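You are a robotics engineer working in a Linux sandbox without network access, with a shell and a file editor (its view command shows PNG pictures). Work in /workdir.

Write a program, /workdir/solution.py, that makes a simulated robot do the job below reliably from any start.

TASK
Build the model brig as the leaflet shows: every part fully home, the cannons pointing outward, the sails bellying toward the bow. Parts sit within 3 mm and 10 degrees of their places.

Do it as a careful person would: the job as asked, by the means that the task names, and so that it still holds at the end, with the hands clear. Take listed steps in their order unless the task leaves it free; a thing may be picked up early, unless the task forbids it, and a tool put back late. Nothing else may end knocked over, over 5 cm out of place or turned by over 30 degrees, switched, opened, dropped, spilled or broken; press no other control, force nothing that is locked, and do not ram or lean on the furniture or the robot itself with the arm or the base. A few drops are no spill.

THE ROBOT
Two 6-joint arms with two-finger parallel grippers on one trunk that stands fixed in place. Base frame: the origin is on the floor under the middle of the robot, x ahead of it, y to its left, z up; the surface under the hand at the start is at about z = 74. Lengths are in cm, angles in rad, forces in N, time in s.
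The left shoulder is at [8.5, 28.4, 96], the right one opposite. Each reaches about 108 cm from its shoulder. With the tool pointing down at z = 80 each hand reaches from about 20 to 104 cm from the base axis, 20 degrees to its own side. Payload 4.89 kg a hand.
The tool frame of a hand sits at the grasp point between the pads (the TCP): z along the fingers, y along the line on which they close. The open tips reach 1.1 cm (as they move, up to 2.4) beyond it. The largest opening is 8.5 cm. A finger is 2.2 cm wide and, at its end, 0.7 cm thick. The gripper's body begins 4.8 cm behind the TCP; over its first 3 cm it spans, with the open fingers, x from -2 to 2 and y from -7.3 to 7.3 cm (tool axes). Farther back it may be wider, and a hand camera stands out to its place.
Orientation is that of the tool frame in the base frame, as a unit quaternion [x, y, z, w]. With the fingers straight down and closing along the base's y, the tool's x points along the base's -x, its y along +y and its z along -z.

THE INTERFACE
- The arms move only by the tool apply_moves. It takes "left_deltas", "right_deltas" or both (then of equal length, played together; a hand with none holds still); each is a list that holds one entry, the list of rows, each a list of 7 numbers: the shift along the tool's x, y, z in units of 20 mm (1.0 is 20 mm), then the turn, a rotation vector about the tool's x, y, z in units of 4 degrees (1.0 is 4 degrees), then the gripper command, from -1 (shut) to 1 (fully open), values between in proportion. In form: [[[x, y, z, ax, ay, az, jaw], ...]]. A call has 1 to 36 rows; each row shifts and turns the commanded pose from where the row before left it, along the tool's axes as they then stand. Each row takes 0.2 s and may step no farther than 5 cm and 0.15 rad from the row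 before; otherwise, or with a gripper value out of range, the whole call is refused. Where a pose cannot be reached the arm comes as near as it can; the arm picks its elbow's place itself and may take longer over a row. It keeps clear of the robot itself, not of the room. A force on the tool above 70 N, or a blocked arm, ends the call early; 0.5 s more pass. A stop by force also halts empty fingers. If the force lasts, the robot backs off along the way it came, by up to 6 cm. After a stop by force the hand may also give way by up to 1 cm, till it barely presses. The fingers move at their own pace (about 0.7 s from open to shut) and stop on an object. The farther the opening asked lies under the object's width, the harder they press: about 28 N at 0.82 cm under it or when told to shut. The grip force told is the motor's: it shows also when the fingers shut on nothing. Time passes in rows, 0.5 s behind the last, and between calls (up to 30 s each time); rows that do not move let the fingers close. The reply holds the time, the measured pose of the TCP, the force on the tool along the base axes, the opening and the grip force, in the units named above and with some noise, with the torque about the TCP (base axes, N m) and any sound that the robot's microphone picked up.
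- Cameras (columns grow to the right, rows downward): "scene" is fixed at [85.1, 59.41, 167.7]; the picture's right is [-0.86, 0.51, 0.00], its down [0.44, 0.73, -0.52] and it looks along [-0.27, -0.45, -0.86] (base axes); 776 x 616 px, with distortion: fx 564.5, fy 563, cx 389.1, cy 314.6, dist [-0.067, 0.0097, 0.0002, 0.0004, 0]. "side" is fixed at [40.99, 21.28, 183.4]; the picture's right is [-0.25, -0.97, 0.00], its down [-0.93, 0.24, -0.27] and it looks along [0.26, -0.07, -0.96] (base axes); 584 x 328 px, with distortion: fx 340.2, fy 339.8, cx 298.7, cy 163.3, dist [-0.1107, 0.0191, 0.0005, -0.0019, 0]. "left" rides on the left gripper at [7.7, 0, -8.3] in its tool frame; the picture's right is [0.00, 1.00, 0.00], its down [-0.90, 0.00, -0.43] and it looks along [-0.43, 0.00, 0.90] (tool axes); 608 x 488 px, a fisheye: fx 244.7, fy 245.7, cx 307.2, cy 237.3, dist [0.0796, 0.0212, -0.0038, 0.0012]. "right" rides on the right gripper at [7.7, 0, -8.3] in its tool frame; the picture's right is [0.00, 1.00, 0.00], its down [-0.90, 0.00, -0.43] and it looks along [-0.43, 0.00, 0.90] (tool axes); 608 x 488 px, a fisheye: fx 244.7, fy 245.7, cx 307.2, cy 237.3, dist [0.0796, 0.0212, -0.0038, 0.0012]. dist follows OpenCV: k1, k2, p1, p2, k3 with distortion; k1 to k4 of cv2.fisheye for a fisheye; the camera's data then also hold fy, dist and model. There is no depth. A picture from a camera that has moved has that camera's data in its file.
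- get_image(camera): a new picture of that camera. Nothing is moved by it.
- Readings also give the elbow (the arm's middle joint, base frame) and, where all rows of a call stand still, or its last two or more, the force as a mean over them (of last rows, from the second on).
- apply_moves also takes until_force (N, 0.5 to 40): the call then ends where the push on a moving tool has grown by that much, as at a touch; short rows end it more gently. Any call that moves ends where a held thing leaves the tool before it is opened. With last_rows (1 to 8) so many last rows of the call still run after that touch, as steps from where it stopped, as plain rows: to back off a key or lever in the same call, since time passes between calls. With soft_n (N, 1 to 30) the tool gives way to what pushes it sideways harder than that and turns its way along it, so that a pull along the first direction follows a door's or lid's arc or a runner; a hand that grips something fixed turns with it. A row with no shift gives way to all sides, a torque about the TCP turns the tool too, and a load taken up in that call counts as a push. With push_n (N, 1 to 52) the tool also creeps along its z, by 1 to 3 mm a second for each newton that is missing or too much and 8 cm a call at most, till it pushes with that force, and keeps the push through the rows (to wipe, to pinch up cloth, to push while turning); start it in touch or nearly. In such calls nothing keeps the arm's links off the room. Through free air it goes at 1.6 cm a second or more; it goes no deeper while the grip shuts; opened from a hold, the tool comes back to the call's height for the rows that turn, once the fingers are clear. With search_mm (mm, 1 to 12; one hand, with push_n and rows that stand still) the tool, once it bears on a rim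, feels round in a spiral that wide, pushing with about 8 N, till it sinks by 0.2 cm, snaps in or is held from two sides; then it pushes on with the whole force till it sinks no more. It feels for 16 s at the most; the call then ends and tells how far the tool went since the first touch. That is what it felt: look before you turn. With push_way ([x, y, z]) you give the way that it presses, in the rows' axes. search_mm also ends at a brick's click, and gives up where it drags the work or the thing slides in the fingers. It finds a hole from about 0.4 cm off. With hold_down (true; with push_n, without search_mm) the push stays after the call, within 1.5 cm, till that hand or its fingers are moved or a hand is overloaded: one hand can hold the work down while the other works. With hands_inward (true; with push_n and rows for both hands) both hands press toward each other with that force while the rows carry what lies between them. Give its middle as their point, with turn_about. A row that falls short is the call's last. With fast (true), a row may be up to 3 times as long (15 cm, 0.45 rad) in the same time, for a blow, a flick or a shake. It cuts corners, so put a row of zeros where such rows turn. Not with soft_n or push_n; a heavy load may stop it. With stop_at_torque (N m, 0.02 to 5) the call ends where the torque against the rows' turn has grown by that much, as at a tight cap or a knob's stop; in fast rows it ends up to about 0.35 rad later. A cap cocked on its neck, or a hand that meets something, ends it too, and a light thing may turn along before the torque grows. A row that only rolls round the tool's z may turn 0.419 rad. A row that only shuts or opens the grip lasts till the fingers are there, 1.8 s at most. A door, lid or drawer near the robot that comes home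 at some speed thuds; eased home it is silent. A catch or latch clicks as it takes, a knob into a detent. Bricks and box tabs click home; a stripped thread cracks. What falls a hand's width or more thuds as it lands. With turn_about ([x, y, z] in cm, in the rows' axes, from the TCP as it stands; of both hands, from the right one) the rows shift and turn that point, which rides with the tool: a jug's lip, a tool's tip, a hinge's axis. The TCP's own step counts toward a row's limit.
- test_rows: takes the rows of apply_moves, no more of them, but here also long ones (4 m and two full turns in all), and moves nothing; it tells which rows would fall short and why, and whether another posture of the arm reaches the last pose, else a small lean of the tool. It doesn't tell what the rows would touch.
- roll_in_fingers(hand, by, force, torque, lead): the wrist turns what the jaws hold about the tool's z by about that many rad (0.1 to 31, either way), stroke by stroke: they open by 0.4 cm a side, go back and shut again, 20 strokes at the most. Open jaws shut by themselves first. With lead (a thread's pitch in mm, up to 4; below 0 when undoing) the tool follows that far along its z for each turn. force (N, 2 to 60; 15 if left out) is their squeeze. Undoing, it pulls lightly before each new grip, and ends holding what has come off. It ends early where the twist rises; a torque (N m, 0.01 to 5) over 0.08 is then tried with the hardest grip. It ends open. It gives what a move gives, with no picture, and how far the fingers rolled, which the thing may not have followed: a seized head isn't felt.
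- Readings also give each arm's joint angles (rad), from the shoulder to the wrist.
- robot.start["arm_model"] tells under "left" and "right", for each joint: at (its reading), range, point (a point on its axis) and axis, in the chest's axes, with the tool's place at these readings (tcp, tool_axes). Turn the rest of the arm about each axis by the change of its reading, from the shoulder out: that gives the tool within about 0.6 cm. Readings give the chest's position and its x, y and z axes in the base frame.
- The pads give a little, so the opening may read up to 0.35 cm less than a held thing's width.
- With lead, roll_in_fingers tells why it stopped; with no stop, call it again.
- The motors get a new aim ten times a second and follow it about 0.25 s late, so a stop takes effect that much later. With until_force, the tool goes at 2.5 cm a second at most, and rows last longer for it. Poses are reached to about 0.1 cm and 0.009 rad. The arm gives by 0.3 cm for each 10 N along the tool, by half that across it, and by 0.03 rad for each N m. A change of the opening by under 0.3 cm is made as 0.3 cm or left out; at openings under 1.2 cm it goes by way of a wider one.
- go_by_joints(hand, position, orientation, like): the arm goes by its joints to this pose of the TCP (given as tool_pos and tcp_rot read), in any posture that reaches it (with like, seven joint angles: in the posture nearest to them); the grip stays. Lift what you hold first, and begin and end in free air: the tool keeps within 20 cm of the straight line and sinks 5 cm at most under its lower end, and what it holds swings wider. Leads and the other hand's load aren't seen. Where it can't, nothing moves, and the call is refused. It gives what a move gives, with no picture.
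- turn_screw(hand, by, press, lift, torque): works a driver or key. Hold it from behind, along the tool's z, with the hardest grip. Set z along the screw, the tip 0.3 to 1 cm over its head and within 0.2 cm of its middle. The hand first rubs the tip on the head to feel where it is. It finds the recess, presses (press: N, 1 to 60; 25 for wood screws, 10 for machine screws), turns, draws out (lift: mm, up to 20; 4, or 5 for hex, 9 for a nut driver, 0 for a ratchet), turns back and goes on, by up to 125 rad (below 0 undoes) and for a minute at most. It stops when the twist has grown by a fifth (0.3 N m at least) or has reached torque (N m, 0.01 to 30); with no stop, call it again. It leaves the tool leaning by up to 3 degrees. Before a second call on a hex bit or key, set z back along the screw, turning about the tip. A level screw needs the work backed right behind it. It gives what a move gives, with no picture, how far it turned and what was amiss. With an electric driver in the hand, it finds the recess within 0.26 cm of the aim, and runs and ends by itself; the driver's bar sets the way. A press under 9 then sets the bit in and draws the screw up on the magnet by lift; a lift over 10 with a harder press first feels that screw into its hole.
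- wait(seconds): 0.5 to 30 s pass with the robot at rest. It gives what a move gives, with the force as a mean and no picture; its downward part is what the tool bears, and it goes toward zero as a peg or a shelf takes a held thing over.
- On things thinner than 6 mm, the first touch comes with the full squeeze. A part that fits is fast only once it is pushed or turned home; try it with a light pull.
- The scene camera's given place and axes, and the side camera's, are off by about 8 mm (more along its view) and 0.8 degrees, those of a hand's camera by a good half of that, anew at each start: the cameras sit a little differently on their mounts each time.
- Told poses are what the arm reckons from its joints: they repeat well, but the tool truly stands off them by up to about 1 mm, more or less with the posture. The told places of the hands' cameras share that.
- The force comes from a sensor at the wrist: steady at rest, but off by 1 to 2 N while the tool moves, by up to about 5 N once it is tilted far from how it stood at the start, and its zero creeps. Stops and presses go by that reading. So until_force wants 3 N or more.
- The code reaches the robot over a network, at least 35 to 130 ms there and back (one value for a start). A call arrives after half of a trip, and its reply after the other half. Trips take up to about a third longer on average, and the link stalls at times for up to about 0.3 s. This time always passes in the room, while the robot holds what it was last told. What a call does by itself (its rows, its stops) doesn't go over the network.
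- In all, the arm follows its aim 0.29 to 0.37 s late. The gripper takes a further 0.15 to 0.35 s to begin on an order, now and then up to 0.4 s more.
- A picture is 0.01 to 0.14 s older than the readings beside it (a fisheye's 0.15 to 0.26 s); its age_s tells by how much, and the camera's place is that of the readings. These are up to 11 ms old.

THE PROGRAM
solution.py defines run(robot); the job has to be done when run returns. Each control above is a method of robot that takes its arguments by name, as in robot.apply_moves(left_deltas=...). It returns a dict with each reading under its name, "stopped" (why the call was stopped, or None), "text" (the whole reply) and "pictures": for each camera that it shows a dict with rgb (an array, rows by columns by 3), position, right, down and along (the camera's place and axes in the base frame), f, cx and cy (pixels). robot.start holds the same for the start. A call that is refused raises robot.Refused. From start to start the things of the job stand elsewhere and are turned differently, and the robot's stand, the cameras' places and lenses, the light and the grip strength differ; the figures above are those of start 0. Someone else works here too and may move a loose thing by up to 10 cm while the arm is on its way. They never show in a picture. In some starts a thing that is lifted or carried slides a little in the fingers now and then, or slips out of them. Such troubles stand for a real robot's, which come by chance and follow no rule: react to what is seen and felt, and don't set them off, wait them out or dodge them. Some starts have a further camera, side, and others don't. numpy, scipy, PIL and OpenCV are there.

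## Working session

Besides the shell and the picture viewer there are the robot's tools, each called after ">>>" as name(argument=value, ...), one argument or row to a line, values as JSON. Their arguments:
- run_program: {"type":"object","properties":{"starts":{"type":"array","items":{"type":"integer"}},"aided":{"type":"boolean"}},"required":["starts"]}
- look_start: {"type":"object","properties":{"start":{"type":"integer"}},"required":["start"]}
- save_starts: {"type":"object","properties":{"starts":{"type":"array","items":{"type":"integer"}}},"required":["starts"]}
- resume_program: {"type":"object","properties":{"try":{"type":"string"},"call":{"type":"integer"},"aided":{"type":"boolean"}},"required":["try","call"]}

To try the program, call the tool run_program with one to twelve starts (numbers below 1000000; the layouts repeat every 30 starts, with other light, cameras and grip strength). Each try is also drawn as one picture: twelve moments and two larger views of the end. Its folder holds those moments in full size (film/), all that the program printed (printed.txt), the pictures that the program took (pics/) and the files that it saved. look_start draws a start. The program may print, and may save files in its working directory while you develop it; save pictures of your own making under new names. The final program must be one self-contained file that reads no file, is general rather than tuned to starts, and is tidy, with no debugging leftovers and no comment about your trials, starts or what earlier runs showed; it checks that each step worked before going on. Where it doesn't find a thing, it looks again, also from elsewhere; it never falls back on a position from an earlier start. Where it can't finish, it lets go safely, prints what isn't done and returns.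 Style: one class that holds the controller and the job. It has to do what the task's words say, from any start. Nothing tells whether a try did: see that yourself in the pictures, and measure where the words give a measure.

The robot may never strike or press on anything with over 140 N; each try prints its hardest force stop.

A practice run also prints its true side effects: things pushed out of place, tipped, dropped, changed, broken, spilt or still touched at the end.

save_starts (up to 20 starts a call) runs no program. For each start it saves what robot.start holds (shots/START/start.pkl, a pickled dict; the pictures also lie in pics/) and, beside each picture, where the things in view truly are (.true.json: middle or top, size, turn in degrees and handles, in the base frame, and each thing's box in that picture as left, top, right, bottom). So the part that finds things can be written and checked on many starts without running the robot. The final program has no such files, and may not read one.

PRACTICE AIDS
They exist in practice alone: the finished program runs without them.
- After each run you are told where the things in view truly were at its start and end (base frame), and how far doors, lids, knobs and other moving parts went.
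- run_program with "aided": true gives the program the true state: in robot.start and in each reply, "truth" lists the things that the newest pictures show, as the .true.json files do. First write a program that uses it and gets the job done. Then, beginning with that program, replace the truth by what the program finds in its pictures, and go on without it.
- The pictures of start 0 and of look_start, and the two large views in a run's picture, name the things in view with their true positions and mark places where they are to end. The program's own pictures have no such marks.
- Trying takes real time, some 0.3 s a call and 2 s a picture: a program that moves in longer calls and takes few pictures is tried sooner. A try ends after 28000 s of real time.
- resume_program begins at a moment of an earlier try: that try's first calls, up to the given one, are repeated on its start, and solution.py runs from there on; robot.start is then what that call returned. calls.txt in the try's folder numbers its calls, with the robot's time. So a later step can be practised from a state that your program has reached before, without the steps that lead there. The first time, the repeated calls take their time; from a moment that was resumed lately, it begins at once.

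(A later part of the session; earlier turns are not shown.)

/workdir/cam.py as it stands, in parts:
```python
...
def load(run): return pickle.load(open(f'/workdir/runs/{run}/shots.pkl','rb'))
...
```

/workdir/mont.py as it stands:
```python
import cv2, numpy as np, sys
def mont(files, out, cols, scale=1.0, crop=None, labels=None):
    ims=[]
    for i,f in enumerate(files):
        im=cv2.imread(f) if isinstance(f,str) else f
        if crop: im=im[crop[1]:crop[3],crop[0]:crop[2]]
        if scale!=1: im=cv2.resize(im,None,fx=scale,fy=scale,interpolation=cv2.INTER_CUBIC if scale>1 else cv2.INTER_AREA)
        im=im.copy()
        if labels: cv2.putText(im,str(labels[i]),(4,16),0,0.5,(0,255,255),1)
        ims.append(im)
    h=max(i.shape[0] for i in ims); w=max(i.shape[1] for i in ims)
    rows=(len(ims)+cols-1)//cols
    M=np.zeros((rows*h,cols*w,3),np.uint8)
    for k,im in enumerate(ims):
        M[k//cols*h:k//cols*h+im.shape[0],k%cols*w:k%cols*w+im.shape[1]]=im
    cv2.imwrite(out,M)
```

```bash
cd /workdir; grep -v -E "^(right_|chest|left_elbow|left_joint|left joints|shot|clock|left_tcp)" runs/008_start0/log.txt | cut -c1-260; python3 -c "
from cam import *
from mont import *
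S=load('008_start0')
ims=[s['rgb'][130:400,180:430,::-1] for s in S]
mont(ims,'v/m1.png',5,1.5,labels=range(50))
"
```

```text
go right [ 45 -45 112] err [-0.07  0.04 -0.01] [ 0.004 -0.002  0.   ] F [0.5, 0.4, 0.2] w 8.53 stop None clk 2.8 real 1.7 []
go left [56.48 14.49 85.  ] err [-0.05 -0.02 -0.08] [0.0037 0.0043 0.0003] F [-0.2, 0.0, 0.4] w 4.21 stop None clk 5.2 real 1.5 []
rel (0, 0, 0, 0, 0, 0) 1 {} moved [-0.02  0.03 -0.03] [ 0.12 -0.1  -0.  ] at [56.45 14.5  84.95] [-0.083, 0.997, 0.001, -0.001] F [0.3, 0.2, 0.3] [-0.03, 0.05, 0.01] w 4.21 0.1 None 6.2
rel (0, 0, 0, 0, 0, 0) 1 {} moved [-0.   -0.    0.01] [0. 0. 0.] at [56.45 14.5  84.94] [-0.083, 0.997, 0.001, -0.001] F [0.2, 0.2, 0.6] [-0.02, 0.04, 0.02] w 4.21 0.0 None 7.2
rel (0.02, 0, 0, 0, 0, 0) 1 {} moved [0. 0. 0.] [0. 0. 0.] at [56.45 14.5  84.94] [-0.083, 0.997, 0.001, -0.001] F [0.1, 0.1, 0.6] [-0.01, 0.02, 0.02] w 4.21 0.1 None 8.2
rel (0.02, 0, 0, 0, 0, 0) 1 {} moved [0. 0. 0.] [0. 0. 0.] at [56.45 14.5  84.94] [-0.083, 0.997, 0.001, -0.001] F [0.2, 0.3, 0.6] [-0.05, 0.05, 0.02] w 4.21 0.0 None 9.2
rel (0.02, 0, 0, 0, 0, 0) 1 {} moved [0. 0. 0.] [0. 0. 0.] at [56.45 14.5  84.94] [-0.083, 0.997, 0.001, -0.001] F [0.0, 0.5, 0.5] [-0.06, 0.01, 0.02] w 4.21 0.1 None 10.3
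rel (0.02, 0, 0, 0, 0, 0) 1 {} moved [ 0.    0.   -0.01] [0. 0. 0.] at [56.45 14.5  84.95] [-0.083, 0.997, 0.001, -0.001] F [0.0, 0.6, 0.5] [-0.08, 0.02, 0.02] w 4.21 0.0 None 11.2
rel (-0.02, 0, 0, 0, 0, 0) 1 {} moved [0. 0. 0.] [0. 0. 0.] at [56.45 14.5  84.95] [-0.083, 0.997, 0.001, -0.001] F [0.0, 0.3, 0.6] [-0.05, 0.02, 0.02] w 4.21 0.0 None 12.2
rel (-0.02, 0, 0, 0, 0, 0) 1 {} moved [-0.   -0.    0.01] [0. 0. 0.] at [56.45 14.5  84.94] [-0.083, 0.997, 0.001, -0.001] F [0.0, 0.5, 0.4] [-0.07, 0.02, 0.03] w 4.21 0.1 None 13.2
rel (-0.02, 0, 0, 0, 0, 0) 1 {} moved [0. 0. 0.] [0. 0. 0.] at [56.45 14.5  84.94] [-0.083, 0.997, 0.001, -0.001] F [0.0, 0.2, 0.3] [-0.03, 0.01, 0.02] w 4.21 0.0 None 14.2
rel (-0.02, 0, 0, 0, 0, 0) 1 {} moved [0. 0. 0.] [0. 0. 0.] at [56.45 14.5  84.94] [-0.083, 0.997, 0.001, -0.001] F [0.0, 0.1, 0.6] [-0.01, 0.01, 0.02] w 4.21 0.0 None 15.2
rel (0, 0.05, 0, 0, 0, 0) 1 {} moved [ 0.    0.   -0.01] [0. 0. 0.] at [56.45 14.5  84.95] [-0.083, 0.997, 0.001, -0.001] F [0.2, 0.4, 0.5] [-0.05, 0.04, 0.02] w 4.21 0.1 None 16.1
rel (0, 0.05, 0, 0, 0, 0) 1 {} moved [-0.04  0.06  0.  ] [0. 0. 0.] at [56.48 14.57 84.95] [-0.083, 0.997, 0.001, -0.001] F [0.1, 0.0, 0.2] [-0.03, 0.03, 0.01] w 4.21 0.1 None 17.2
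rel (0, -0.05, 0, 0, 0, 0) 1 {} moved [ 0.06 -0.08  0.01] [0. 0. 0.] at [56.43 14.48 84.94] [-0.083, 0.997, 0.001, -0.001] F [0.2, 0.4, 0.1] [-0.08, 0.04, 0.01] w 4.21 0.0 None 18.2
rel (0, -0.05, 0, 0, 0, 0) 1 {} moved [0. 0. 0.] [0. 0. 0.] at [56.43 14.48 84.94] [-0.083, 0.997, 0.001, -0.001] F [0.2, 0.4, 0.3] [-0.07, 0.02, 0.01] w 4.21 0.1 None 19.2
rel (0, 0, 0.05, 0, 0, 0) 1 {} moved [0. 0. 0.] [0. 0. 0.] at [56.43 14.48 84.94] [-0.083, 0.997, 0.001, -0.001] F [0.0, 0.3, -0.2] [-0.08, 0.01, 0.0] w 4.21 0.0 None 20.1
rel (0, 0, 0.05, 0, 0, 0) 1 {} moved [-0.   -0.    0.07] [0. 0. 0.] at [56.43 14.48 84.87] [-0.083, 0.997, 0.001, -0.001] F [0.1, 0.6, 0.1] [-0.11, 0.0, 0.02] w 4.21 0.0 None 21.1
rel (0, 0, -0.05, 0, 0, 0) 1 {} moved [-0.02  0.01 -0.07] [0. 0. 0.] at [56.45 14.49 84.94] [-0.083, 0.997, 0.001, -0.001] F [-0.2, 0.4, 0.2] [-0.1, -0.03, 0.01] w 4.21 0.0 None 22.1
rel (0, 0, -0.05, 0, 0, 0) 1 {} moved [0. 0. 0.] [0. 0. 0.] at [56.45 14.49 84.94] [-0.083, 0.997, 0.001, -0.001] F [-0.2, 0.2, -0.1] [-0.07, -0.04, 0.02] w 4.21 0.0 None 23.1
rel (1, 0, 0, 0, 0, 0) 1 {} moved [ 0.96 -0.    0.01] [0. 0. 0.] at [55.5  14.33 84.93] [-0.083, 0.997, 0.001, -0.001] F [0.0, 0.1, 0.2] [-0.01, -0.03, 0.0] w 4.21 0.1 None 24.1
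rel (-1, 0, 0, 0, 0, 0) 1 {} moved [-0.96  0.   -0.02] [0. 0. 0.] at [56.45 14.49 84.95] [-0.083, 0.997, 0.001, -0.001] F [-0.2, 0.2, 0.2] [-0.05, -0.05, 0.01] w 4.21 0.0 None 25.1
rel (0, 1, 0, 0, 0, 0) 1 {} moved [0.02 0.99 0.02] [0. 0. 0.] at [56.27 15.46 84.93] [-0.083, 0.997, 0.001, -0.001] F [0.1, -0.1, -0.1] [0.01, -0.02, 0.04] w 4.21 0.1 None 26.0
rel (0, -1, 0, 0, 0, 0) 1 {} moved [ 0.01 -1.   -0.03] [0. 0. 0.] at [56.43 14.47 84.96] [-0.083, 0.997, 0.001, -0.001] F [-0.1, 0.4, 0.4] [-0.09, -0.02, 0.0] w 4.21 0.2 None 27.0
rel (0, 0, 1, 0, 0, 0) 1 {} moved [-0.    0.01  1.  ] [0. 0. 0.] at [56.43 14.48 83.96] [-0.083, 0.997, 0.001, -0.001] F [0.2, 0.3, 0.5] [-0.08, 0.02, 0.03] w 4.21 0.0 None 28.0
rel (0, 0, -1, 0, 0, 0) 1 {} moved [-0.02 -0.01 -1.02] [0. 0. 0.] at [56.45 14.47 84.98] [-0.083, 0.997, 0.001, -0.001] F [0.0, 0.3, 0.3] [-0.09, -0.02, 0.0] w 4.21 0.0 None 29.0
rel (0, 0, 1, 0, 0, 0) 1 {} moved [-0.    0.01  1.05] [0. 0. 0.] at [56.45 14.48 83.93] [-0.083, 0.997, 0.001, -0.001] F [0.3, 0.2, 0.2] [-0.06, 0.01, 0.04] w 4.21 0.0 None 30.0
rel (0, 0, 0, 0, 0, 0.3) 1 {} moved [ 0.   -0.01 -0.01] [0. 0. 0.] at [56.45 14.47 83.94] [-0.083, 0.997, 0.001, -0.001] F [0.1, 0.3, 0.1] [-0.07, -0.01, 0.03] w 4.21 0.1 None 30.9
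rel (0, 0, 0, 0, 0, 0.3) 1 {} moved [0. 0. 0.] [-0.   -0.    0.46] at [56.45 14.47 83.94] [-0.079, 0.997, 0.001, -0.001] F [0.1, 0.2, 0.3] [-0.05, 0.0, 0.04] w 4.21 0.1 None 31.9
rel (0, 0, 0, 0, 0, -0.3) 1 {} moved [0. 0. 0.] [0. 0. 0.] at [56.45 14.47 83.94] [-0.079, 0.997, 0.001, -0.001] F [0.1, 0.2, 0.1] [-0.05, -0.01, 0.04] w 4.21 0.1 None 32.9
rel (0, 0, 0, 0, 0, -0.3) 1 {} moved [0. 0. 0.] [ 0.    0.   -0.46] at [56.45 14.47 83.94] [-0.083, 0.997, 0.001, -0.001] F [-0.1, 0.5, 0.4] [-0.08, -0.03, 0.03] w 4.21 0.1 None 33.9
rel (0, 0, 0, 0, 0.3, 0) 1 {} moved [0. 0. 0.] [0. 0. 0.] at [56.45 14.47 83.94] [-0.083, 0.997, 0.001, -0.001] F [-0.1, 0.5, 0.5] [-0.08, -0.03, 0.03] w 4.21 0.0 None 34.9
rel (0, 0, 0, 0, 0.3, 0) 1 {} moved [-0.01  0.01 -0.01] [0.06 0.69 0.  ] at [56.46 14.48 83.95] [-0.083, 0.997, 0.0, -0.007] F [0.1, -0.2, 0.4] [0.0, -0.02, 0.04] w 4.21 0.0 None 35.9
rel (0, 0, 0, 0, -0.3, 0) 1 {} moved [ 0.01 -0.02  0.01] [-0.07 -0.58 -0.  ] at [56.45 14.46 83.94] [-0.083, 0.997, 0.001, -0.002] F [0.1, 0.1, 0.4] [-0.03, -0.02, 0.05] w 4.21 0.0 None 36.9
rel (0, 0, 0, 0, -0.3, 0) 1 {} moved [-0.    0.01  0.01] [0.1  0.12 0.  ] at [56.45 14.47 83.93] [-0.083, 0.997, 0.0, -0.003] F [0.2, 0.0, 0.5] [-0.01, -0.01, 0.03] w 4.21 0.2 None 37.9
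go left [56.48 14.49 82.  ] err [ 0.   -0.04  0.1 ] [ 0.0025 -0.0058  0.0003] F [-0.3, 0.1, 0.0] w 3.38 stop None clk 39.5 real 1.0 []
go left [56.48 14.49 78.05] err [ 0.04  0.02 -0.06] [-0.002  -0.0002  0.0003] F [0.0, 0.0, 0.6] w 3.38 stop None clk 40.7 real 1.1 []
left_tool_pos: [56.51, 14.51, 78.0]
left_contact_force: [0.1, 0.0, 1.2]
left_mean force: [-0.08, 0.1, 0.75]
left_wrist_torque: [-0.01, -0.02, 0.01]
left_grip_width: 1.58
left_grip_force: 27.1
go left [56.48 14.49 88.  ] err [-0.03  0.04 -0.04] [0. 0. 0.] F [0.1, 0.3, 0.1] w 1.58 stop None clk 44.2 real 1.8 []
go left [72.94 14.48 86.5 ] err [ 0.02 -0.04 -0.02] [ 0.     0.    -0.002] F [-0.1, 0.0, 0.5] w 1.58 stop None clk 46.2 real 1.9 []
go left [72.94 14.48 86.  ] err [ 0.01 -0.03  0.05] [0.002 0.    0.   ] F [0.2, 0.2, 0.4] w 1.58 stop None clk 47.3 real 1.0 []
rel (0, 0, 0.1, 0, 0, 0) 20 {'until_force': 5} moved [ 0.   -0.01  1.29] [0. 0. 0.] at [72.95 14.44 84.76] [0.0, 1.0, 0.001, 0.0] F [0.1, 0.0, 1.4] [-0.04, 0.0, 0.02] w 1.58 28.1 stopped in row 17 (left hand): the force on the tool changed by as much as was as
left_tool_pos: [72.95, 14.44, 84.76]
left_contact_force: [0.1, 0.0, 1.4]
left_wrist_torque: [-0.04, 0.0, 0.02]
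left_grip_width: 1.58
left_grip_force: 28.1
stopped in row 17 (left hand): the force on the tool changed by as much as was asked; the commanded pose now lies on the row's line, as far along as the tool got
rel (0, 0, 0, 0, 0, 0) 2 {'push_n': 20, 'search_mm': 3} moved [0.14 0.04 0.02] [ 0.34 -1.26 -0.  ] at [72.81 14.48 84.74] [0.0, 1.0, -0.002, 0.011] F [0.3, 0.1, 0.8] [0.01, -0.03, 0.01] w 1.58 27.8 stopped in row 2 (left hand): it sank and bears again, or is h
left_tool_pos: [72.81, 14.48, 84.74]
left_contact_force: [0.3, 0.1, 0.8]
left_mean force: [0.24, 0.13, 8.53]
left_wrist_torque: [0.01, -0.03, 0.01]
left_grip_width: 1.58
left_grip_force: 27.8
the left tool went since the first touch: [-0.12, 0.02, -0.03]
stopped in row 2 (left hand): it sank and bears again, or is held from two sides; the commanded pose is now the measured one
rel (0, 0, 0, 0, 0, 0) 2 {'push_n': 35} moved [-0.07 -0.02  0.11] [-0.11 -0.23  0.  ] at [72.88 14.46 84.63] [0.0, 1.0, -0.001, 0.013] F [-6.7, 3.2, 22.2] [0.04, 0.15, 0.02] w 1.58 27.7 None 60.0
left_tool_pos: [72.88, 14.46, 84.63]
left_contact_force: [-6.7, 3.2, 22.2]
left_mean force: [-4.98, 2.15, 15.93]
left_wrist_torque: [0.04, 0.15, 0.02]
left_grip_width: 1.58
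left_grip_force: 27.7
rel (0, 0, -2, 0, 0, 0) 2 {} moved [ 0.01  0.03 -2.95] [-0.   -0.11  0.  ] at [72.81 14.52 87.46] [0.0, 1.0, -0.002, 0.012] F [0.6, 0.3, 0.1] [-0.07, 0.05, -0.02] w 2.99 0.1 None 63.1
```

View /workdir/v/m1.png

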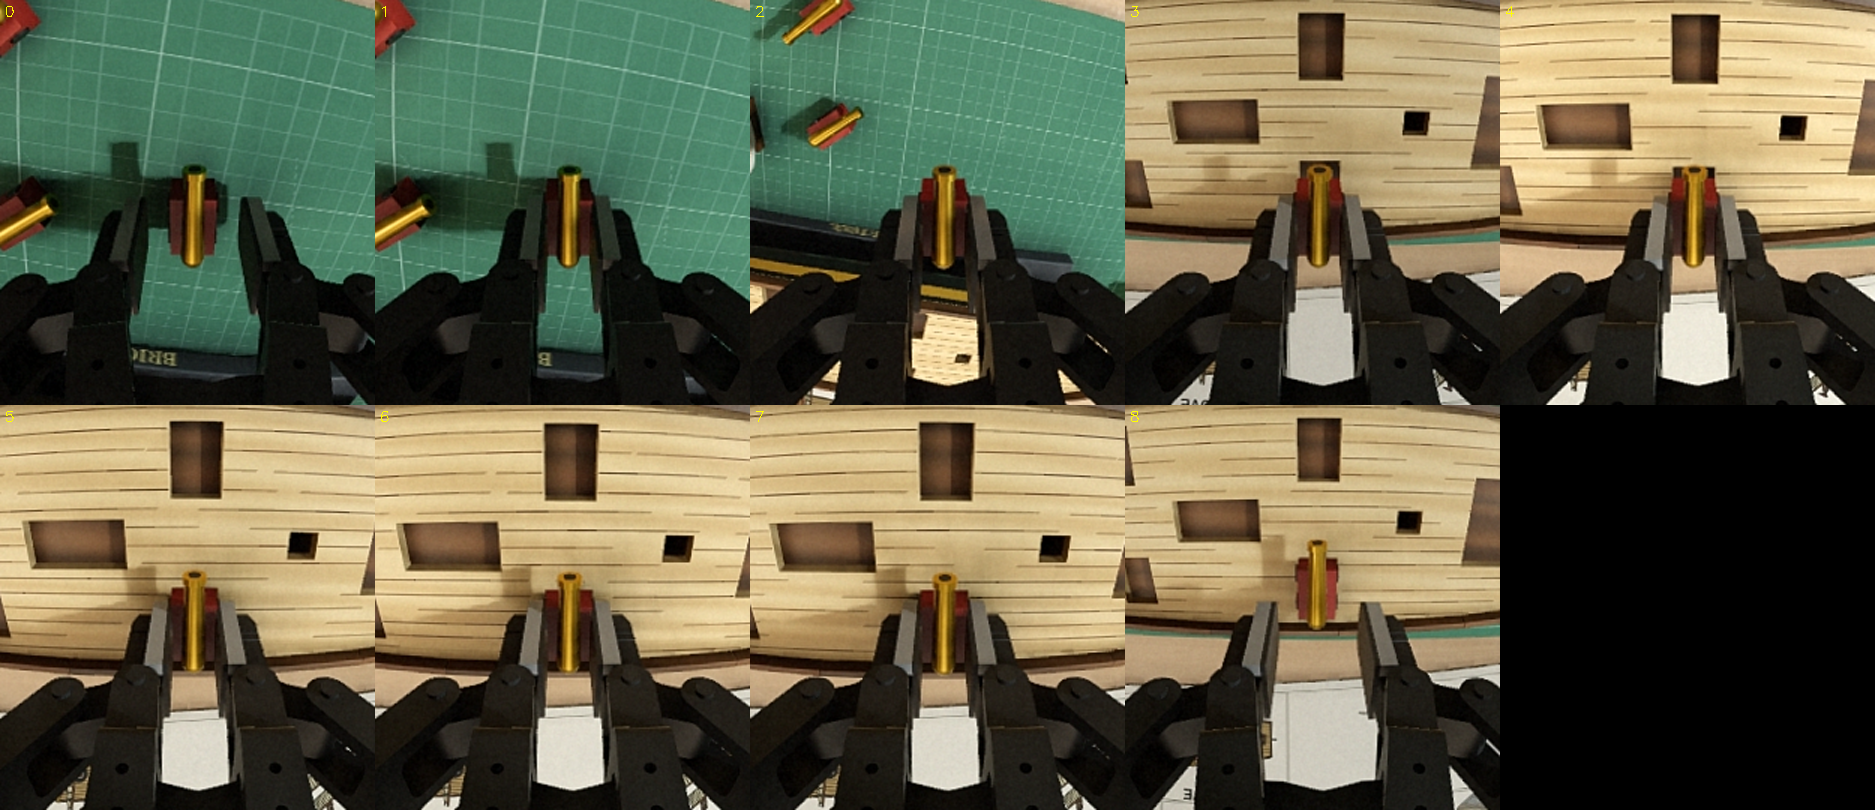

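```bash
cd /workdir && ls -la && ls src runs && cat src/a_geom.py src/b_shape.py src/c_view.py
```

```text
total 80
drwxr-xr-x  8 agent agent 4096 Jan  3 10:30 .
drwxr-xr-x 22 root  root  4096 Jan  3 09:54 ..
-rw-r--r--  1 agent agent 2262 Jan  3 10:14 cam.py
-rw-r--r--  1 agent agent  894 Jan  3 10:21 deckfit.pkl
-rw-r--r--  1 agent agent 1005 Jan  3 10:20 deckfit.py
-rw-r--r--  1 agent agent 2973 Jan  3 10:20 deckfit2.py
-rw-r--r--  1 agent agent 3387 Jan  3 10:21 devbase.py
-rw-r--r--  1 agent agent 6438 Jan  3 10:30 dims.py
-rw-r--r--  1 agent agent 1981 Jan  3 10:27 meas.py
-rw-r--r--  1 agent agent  629 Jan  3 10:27 meas2.py
-rw-r--r--  1 agent agent  763 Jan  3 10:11 mont.py
drwxr-xr-x  2 agent agent 4096 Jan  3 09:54 pics
drwxr-xr-x 10 agent agent 4096 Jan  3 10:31 runs
drwxr-xr-x 42 agent agent 4096 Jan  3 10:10 shots
-rw-r--r--  1 agent agent 5000 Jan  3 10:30 solution.py
drwxr-xr-x  2 agent agent 4096 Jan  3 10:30 src
drwxr-xr-x  3 agent agent 4096 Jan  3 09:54 start0
drwxr-xr-x  2 agent agent 4096 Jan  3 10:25 v
runs:
002_start1
004_start0
005_start0
006_start0
006_start10
006_start3
007_start0
008_start0

src:
a_geom.py
b_shape.py
c_view.py
"""Builds the model brig of the leaflet with a two-armed robot.

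Every part has a shape model. The hand cameras find the parts by fitting these models to the
pictures, a planner picks the hand and the grip that suit both the part and its seat, and the
part is eased into the seat by touch. Lengths are in cm, poses are 4 x 4 matrices.
"""
import itertools

import cv2
import numpy as np
from scipy.spatial import ConvexHull
from scipy.spatial.transform import Rotation

cv2.setNumThreads(1)
X, Y, Z = np.eye(3)


# ------------------------------------------------------------------ poses

def pose(at=(0, 0, 0), turn=(0, 0, 0)):
    """The pose with this place and this rotation vector."""
    out = np.eye(4)
    out[:3, :3] = cv2.Rodrigues(np.array(turn, float))[0]
    out[:3, 3] = at
    return out


def spin(axis, degrees):
    return pose(turn=np.radians(degrees) * axis)


def inverse(p):
    out = np.eye(4)
    out[:3, :3] = p[:3, :3].T
    out[:3, 3] = -p[:3, 3] @ p[:3, :3]
    return out


def carry(p, points):
    """Points of a frame, seen from the frame in which it has the pose p."""
    return points @ p[:3, :3].T + p[:3, 3]


def turn_of(p):
    return Rotation.from_matrix(p[:3, :3]).as_rotvec()


def angle_between(a, b):
    """The angle between two poses, in degrees."""
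    return np.degrees(np.arccos(np.clip(((a[:3, :3] * b[:3, :3]).sum() - 1) / 2, -1, 1)))


def unit(v):
    return v / (np.linalg.norm(v, axis=-1, keepdims=True) + 1e-12)


def norm(v):
    return np.linalg.norm(v, axis=-1)


# ------------------------------------------------------------------ shapes

PAINTS = ['red', 'brass', 'black', 'brown', 'tan', 'white', 'blue', 'cloth', 'pale', 'mat', 'table']


def box(sx, sy, z0, z1, x=0.0, y=0.0):
    return np.array(list(itertools.product((x - sx / 2, x + sx / 2), (y - sy / 2, y + sy / 2), (z0, z1))))


def lathe(profile, start=(0, 0, 0), axis=Z, sides=16):
    """Rings (distance along the axis, radius) round an axis."""
    u = unit(np.cross(axis, Y if abs(axis[1]) < 0.9 else X))
    a = np.arange(sides)[:, None] * 2 * np.pi / sides
    ring = np.cos(a) * u + np.sin(a) * np.cross(axis, u)
    return np.concatenate([np.array(start) + t * axis + r * ring for t, r in profile])


def peg(side, z0, z1, taper):
    """A square peg whose end at z1 is chamfered."""
    tip = side - 2 * abs(taper) * 0.6
    return np.vstack([box(side, side, z0, z1 - taper), box(tip, tip, z1, z1)])


class Shape:
    """A rigid thing made of convex, painted pieces, with points spread over its edges and skin."""

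    def __init__(self, pieces, spacing=0.25):
        planes, first, edges, skin = [], [], [], []
        for points, paint in pieces:
            first.append(len(planes))
            self._add_piece(ConvexHull(points), PAINTS.index(paint), spacing, planes, edges, skin)
        self.planes, self.first = np.array(planes, np.float32), np.array(first)
        self.corners = np.vstack([points for points, _ in pieces])
        self.middle = (self.corners.min(0) + self.corners.max(0)) / 2
        self.radius = norm(self.corners - self.middle).max()
        edges, skin = np.vstack(edges), np.vstack(skin)
        edges = edges[self.distance(edges[:, :3]) > -0.02]
        skin = skin[self.distance(skin[:, :3] + 0.01 * skin[:, 3:6]) > 0]
        self.edge_at, self.edge_way = edges[:, :3], edges[:, 3:6]
        self.edge_faces, self.edge_sharp = edges[:, 6:8].astype(int), edges[:, 8] > 0
        self.skin_at, self.skin_way = skin[:, :3], skin[:, 3:6]
        self.skin_area, self.skin_paint = skin[:, 6], skin[:, 7].astype(int)

    @staticmethod
    def _add_piece(hull, paint, spacing, planes, edges, skin):
        faces, face_of = np.unique(hull.equations.round(4) + 0.0, axis=0, return_inverse=True)
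        base = len(planes)
        planes.extend(faces)
        for i, j in itertools.product(range(len(face_of)), range(3)):
            f, g = face_of[i], face_of[hull.neighbors[i, j]]
            if f < g:
                a, b = hull.points[np.delete(hull.simplices[i], j)]
                count = max(1, round(norm(b - a) / spacing))
                at = a + (np.arange(count)[:, None] + 0.5) / count * (b - a)
                rest = [*unit(b - a), base + f, base + g, faces[f, :3] @ faces[g, :3] < 0.8]
                edges.append(np.c_[at, np.tile(rest, (count, 1))])
        a, b, c = hull.points[hull.simplices].transpose(1, 0, 2)
        area = norm(np.cross(b - a, c - a)) / 2
        count = max(6, round(area.sum() / spacing ** 2))
        k = np.arange(count)
        i = np.searchsorted(np.cumsum(area), (k + 0.5) / count * area.sum())
        u, v = np.sqrt((k * 0.7549 + 0.5) % 1)[:, None], ((k * 0.5698 + 0.5) % 1)[:, None]
        at = a[i] + u * (b[i] - a[i] + v * (c[i] - b[i]))
        skin.append(np.c_[at, hull.equations[i, :3], np.tile([area.sum() / count, paint], (count, 1))])

    def distance(self, points):
        """How far points lie outside the shape (a little too short off its corners)."""
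        above = points.astype(np.float32) @ self.planes[:, :3].T + self.planes[:, 3]
        return np.maximum.reduceat(above, self.first, axis=1).min(1)

    def hides(self, points, eye, grown=-0.015):
        """Which points the shape hides from the eye."""
        way = unit(points - eye)
        near = np.flatnonzero(norm(np.cross(way, self.middle - eye)) < self.radius + 0.3)
        out = np.zeros(len(points), bool)
        if len(near):
            offset = self.planes[:, 3] - np.float32(grown)
            a = points[near].astype(np.float32) @ self.planes[:, :3].T + offset
            b = self.planes[:, :3] @ eye.astype(np.float32) + offset
            t = a / (a - b + np.float32(1e-9))
            enters = np.maximum.reduceat(np.where(a > 0, np.where(b > 0, 2, t), 0), self.first, axis=1)
            leaves = np.minimum.reduceat(np.where((a <= 0) & (b > 0), t, 1), self.first, axis=1)
            out[near] = (enters < leaves).any(1)
        return out

    def outline(self, eye):
        """The edge points that would show from the eye if nothing hid them."""
        front = (self.planes[:, :3] @ eye + self.planes[:, 3] > 0)[self.edge_faces]
        return np.flatnonzero((front[:, 0] != front[:, 1]) | (front[:, 0] & self.edge_sharp))


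# ------------------------------------------------------------------ pictures

class View:
    """One picture of a hand's fisheye camera, with the things known to stand before it."""

    def __init__(self, picture, mount, hand=None, screens=()):
        self.rgb, self.hand, self.screens = picture['rgb'], hand, list(screens)
        self.focal = np.array([picture['f'], picture['fy']])
        self.centre = np.array([picture['cx'], picture['cy']])
        self.lens = np.array(picture['dist'])
        self.told = np.eye(4)
        axes = np.c_[picture['right'], picture['down'], picture['along']]
        self.told[:3] = np.c_[Rotation.from_matrix(axes).as_matrix(), picture['position']]
        self.smooth = cv2.GaussianBlur(self.rgb.astype(np.float32), (0, 0), 0.6)
        self.remount(mount)

    def remount(self, mount):
        """Takes the camera to sit off its told place by the pose `mount`."""
        self.pose = self.told @ mount
        self.eye = self.pose[:3, 3]

    def project(self, points):
        q = (points - self.eye) @ self.pose[:3, :3]
        r = np.hypot(q[..., 0], q[..., 1]) + 1e-9
        t = np.arctan2(r, q[..., 2])
        k, s = self.lens, t * t
        bent = t * (1 + s * (k[0] + s * (k[1] + s * (k[2] + s * k[3]))))
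        return q[..., :2] * (bent / r)[..., None] * self.focal + self.centre

    def inside(self, pixels):
        height, width = self.rgb.shape[:2]
        return ((norm(pixels - self.centre) < 1.2 * self.focal[0]) & (pixels > 4).all(-1)
                & (pixels[..., 0] < width - 5) & (pixels[..., 1] < height - 5))

    def sees(self, points, others=()):
        """Which points lie in the picture, hidden neither by the hand nor by the others."""
        seen = self.inside(self.project(points))
        for shape, place in itertools.chain(self.screens, others):
            back, i = inverse(place), np.flatnonzero(seen)
            seen[i] = ~shape.hides(carry(back, points[i]), carry(back, self.eye))
        return seen

    def sample(self, pixels, image=None):
        pixels = pixels.astype(np.float32)
        image = self.smooth if image is None else image
        return cv2.remap(image, pixels[..., 0], pixels[..., 1], cv2.INTER_LINEAR, None, cv2.BORDER_REPLICATE)

    def edges_of(self, shape, place, others=()):
        """The shape's edge points that show, in its frame, and the ways along them."""
        eye = carry(inverse(place), self.eye)
        i = shape.outline(eye)
        i = i[~shape.hides(shape.edge_at[i], eye)]
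        i = i[self.sees(carry(place, shape.edge_at[i]), others)]
        return shape.edge_at[i], shape.edge_way[i]

    def profiles(self, points, ways, reach):
        """Across each edge: its pixel, its normal, offsets, and how fast the colour changes there."""
        at = self.project(points)
        along = unit(self.project(points + 0.01 * ways) - at)
        across = along[:, ::-1] * (1, -1)
        offsets = np.arange(-reach - 1, reach + 1.1, 0.5)
        line = at[:, None] + offsets[:, None] * across[:, None]
        colours = sum(self.sample(line + k * along[:, None]) for k in (-1.2, 0, 1.2)) / 3
        slope = norm(colours[:, 2:] - colours[:, :-2]) / np.sqrt(colours[:, 1:-1].mean(-1) / 100 + 0.3)
        return at, across, offsets[1:-1], slope

    def match_edges(self, points, ways, reach):
        """For each edge point the nearest clear edge in the picture: pixel, normal and weight."""
        at, across, offsets, slope = self.profiles(points, ways, reach)
        left, mid, right = slope[:, :-2], slope[:, 1:-1], slope[:, 2:]
        offsets = offsets[1:-1]
        merit = (mid >= left) * (mid > right) * mid / (mid + 25) * np.exp(-(offsets / reach) ** 2)
        pick = np.arange(len(at)), merit.argmax(1)
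        left, mid, right = left[pick], mid[pick], right[pick]
        shift = offsets[pick[1]] + np.clip(0.25 * (left - right) / (left - 2 * mid + right - 1e-6), -0.3, 0.3)
        weight = (merit[pick] > 0) * mid ** 2 / (mid ** 2 + 15 ** 2)
        return at + shift[:, None] * across, across, weight
```

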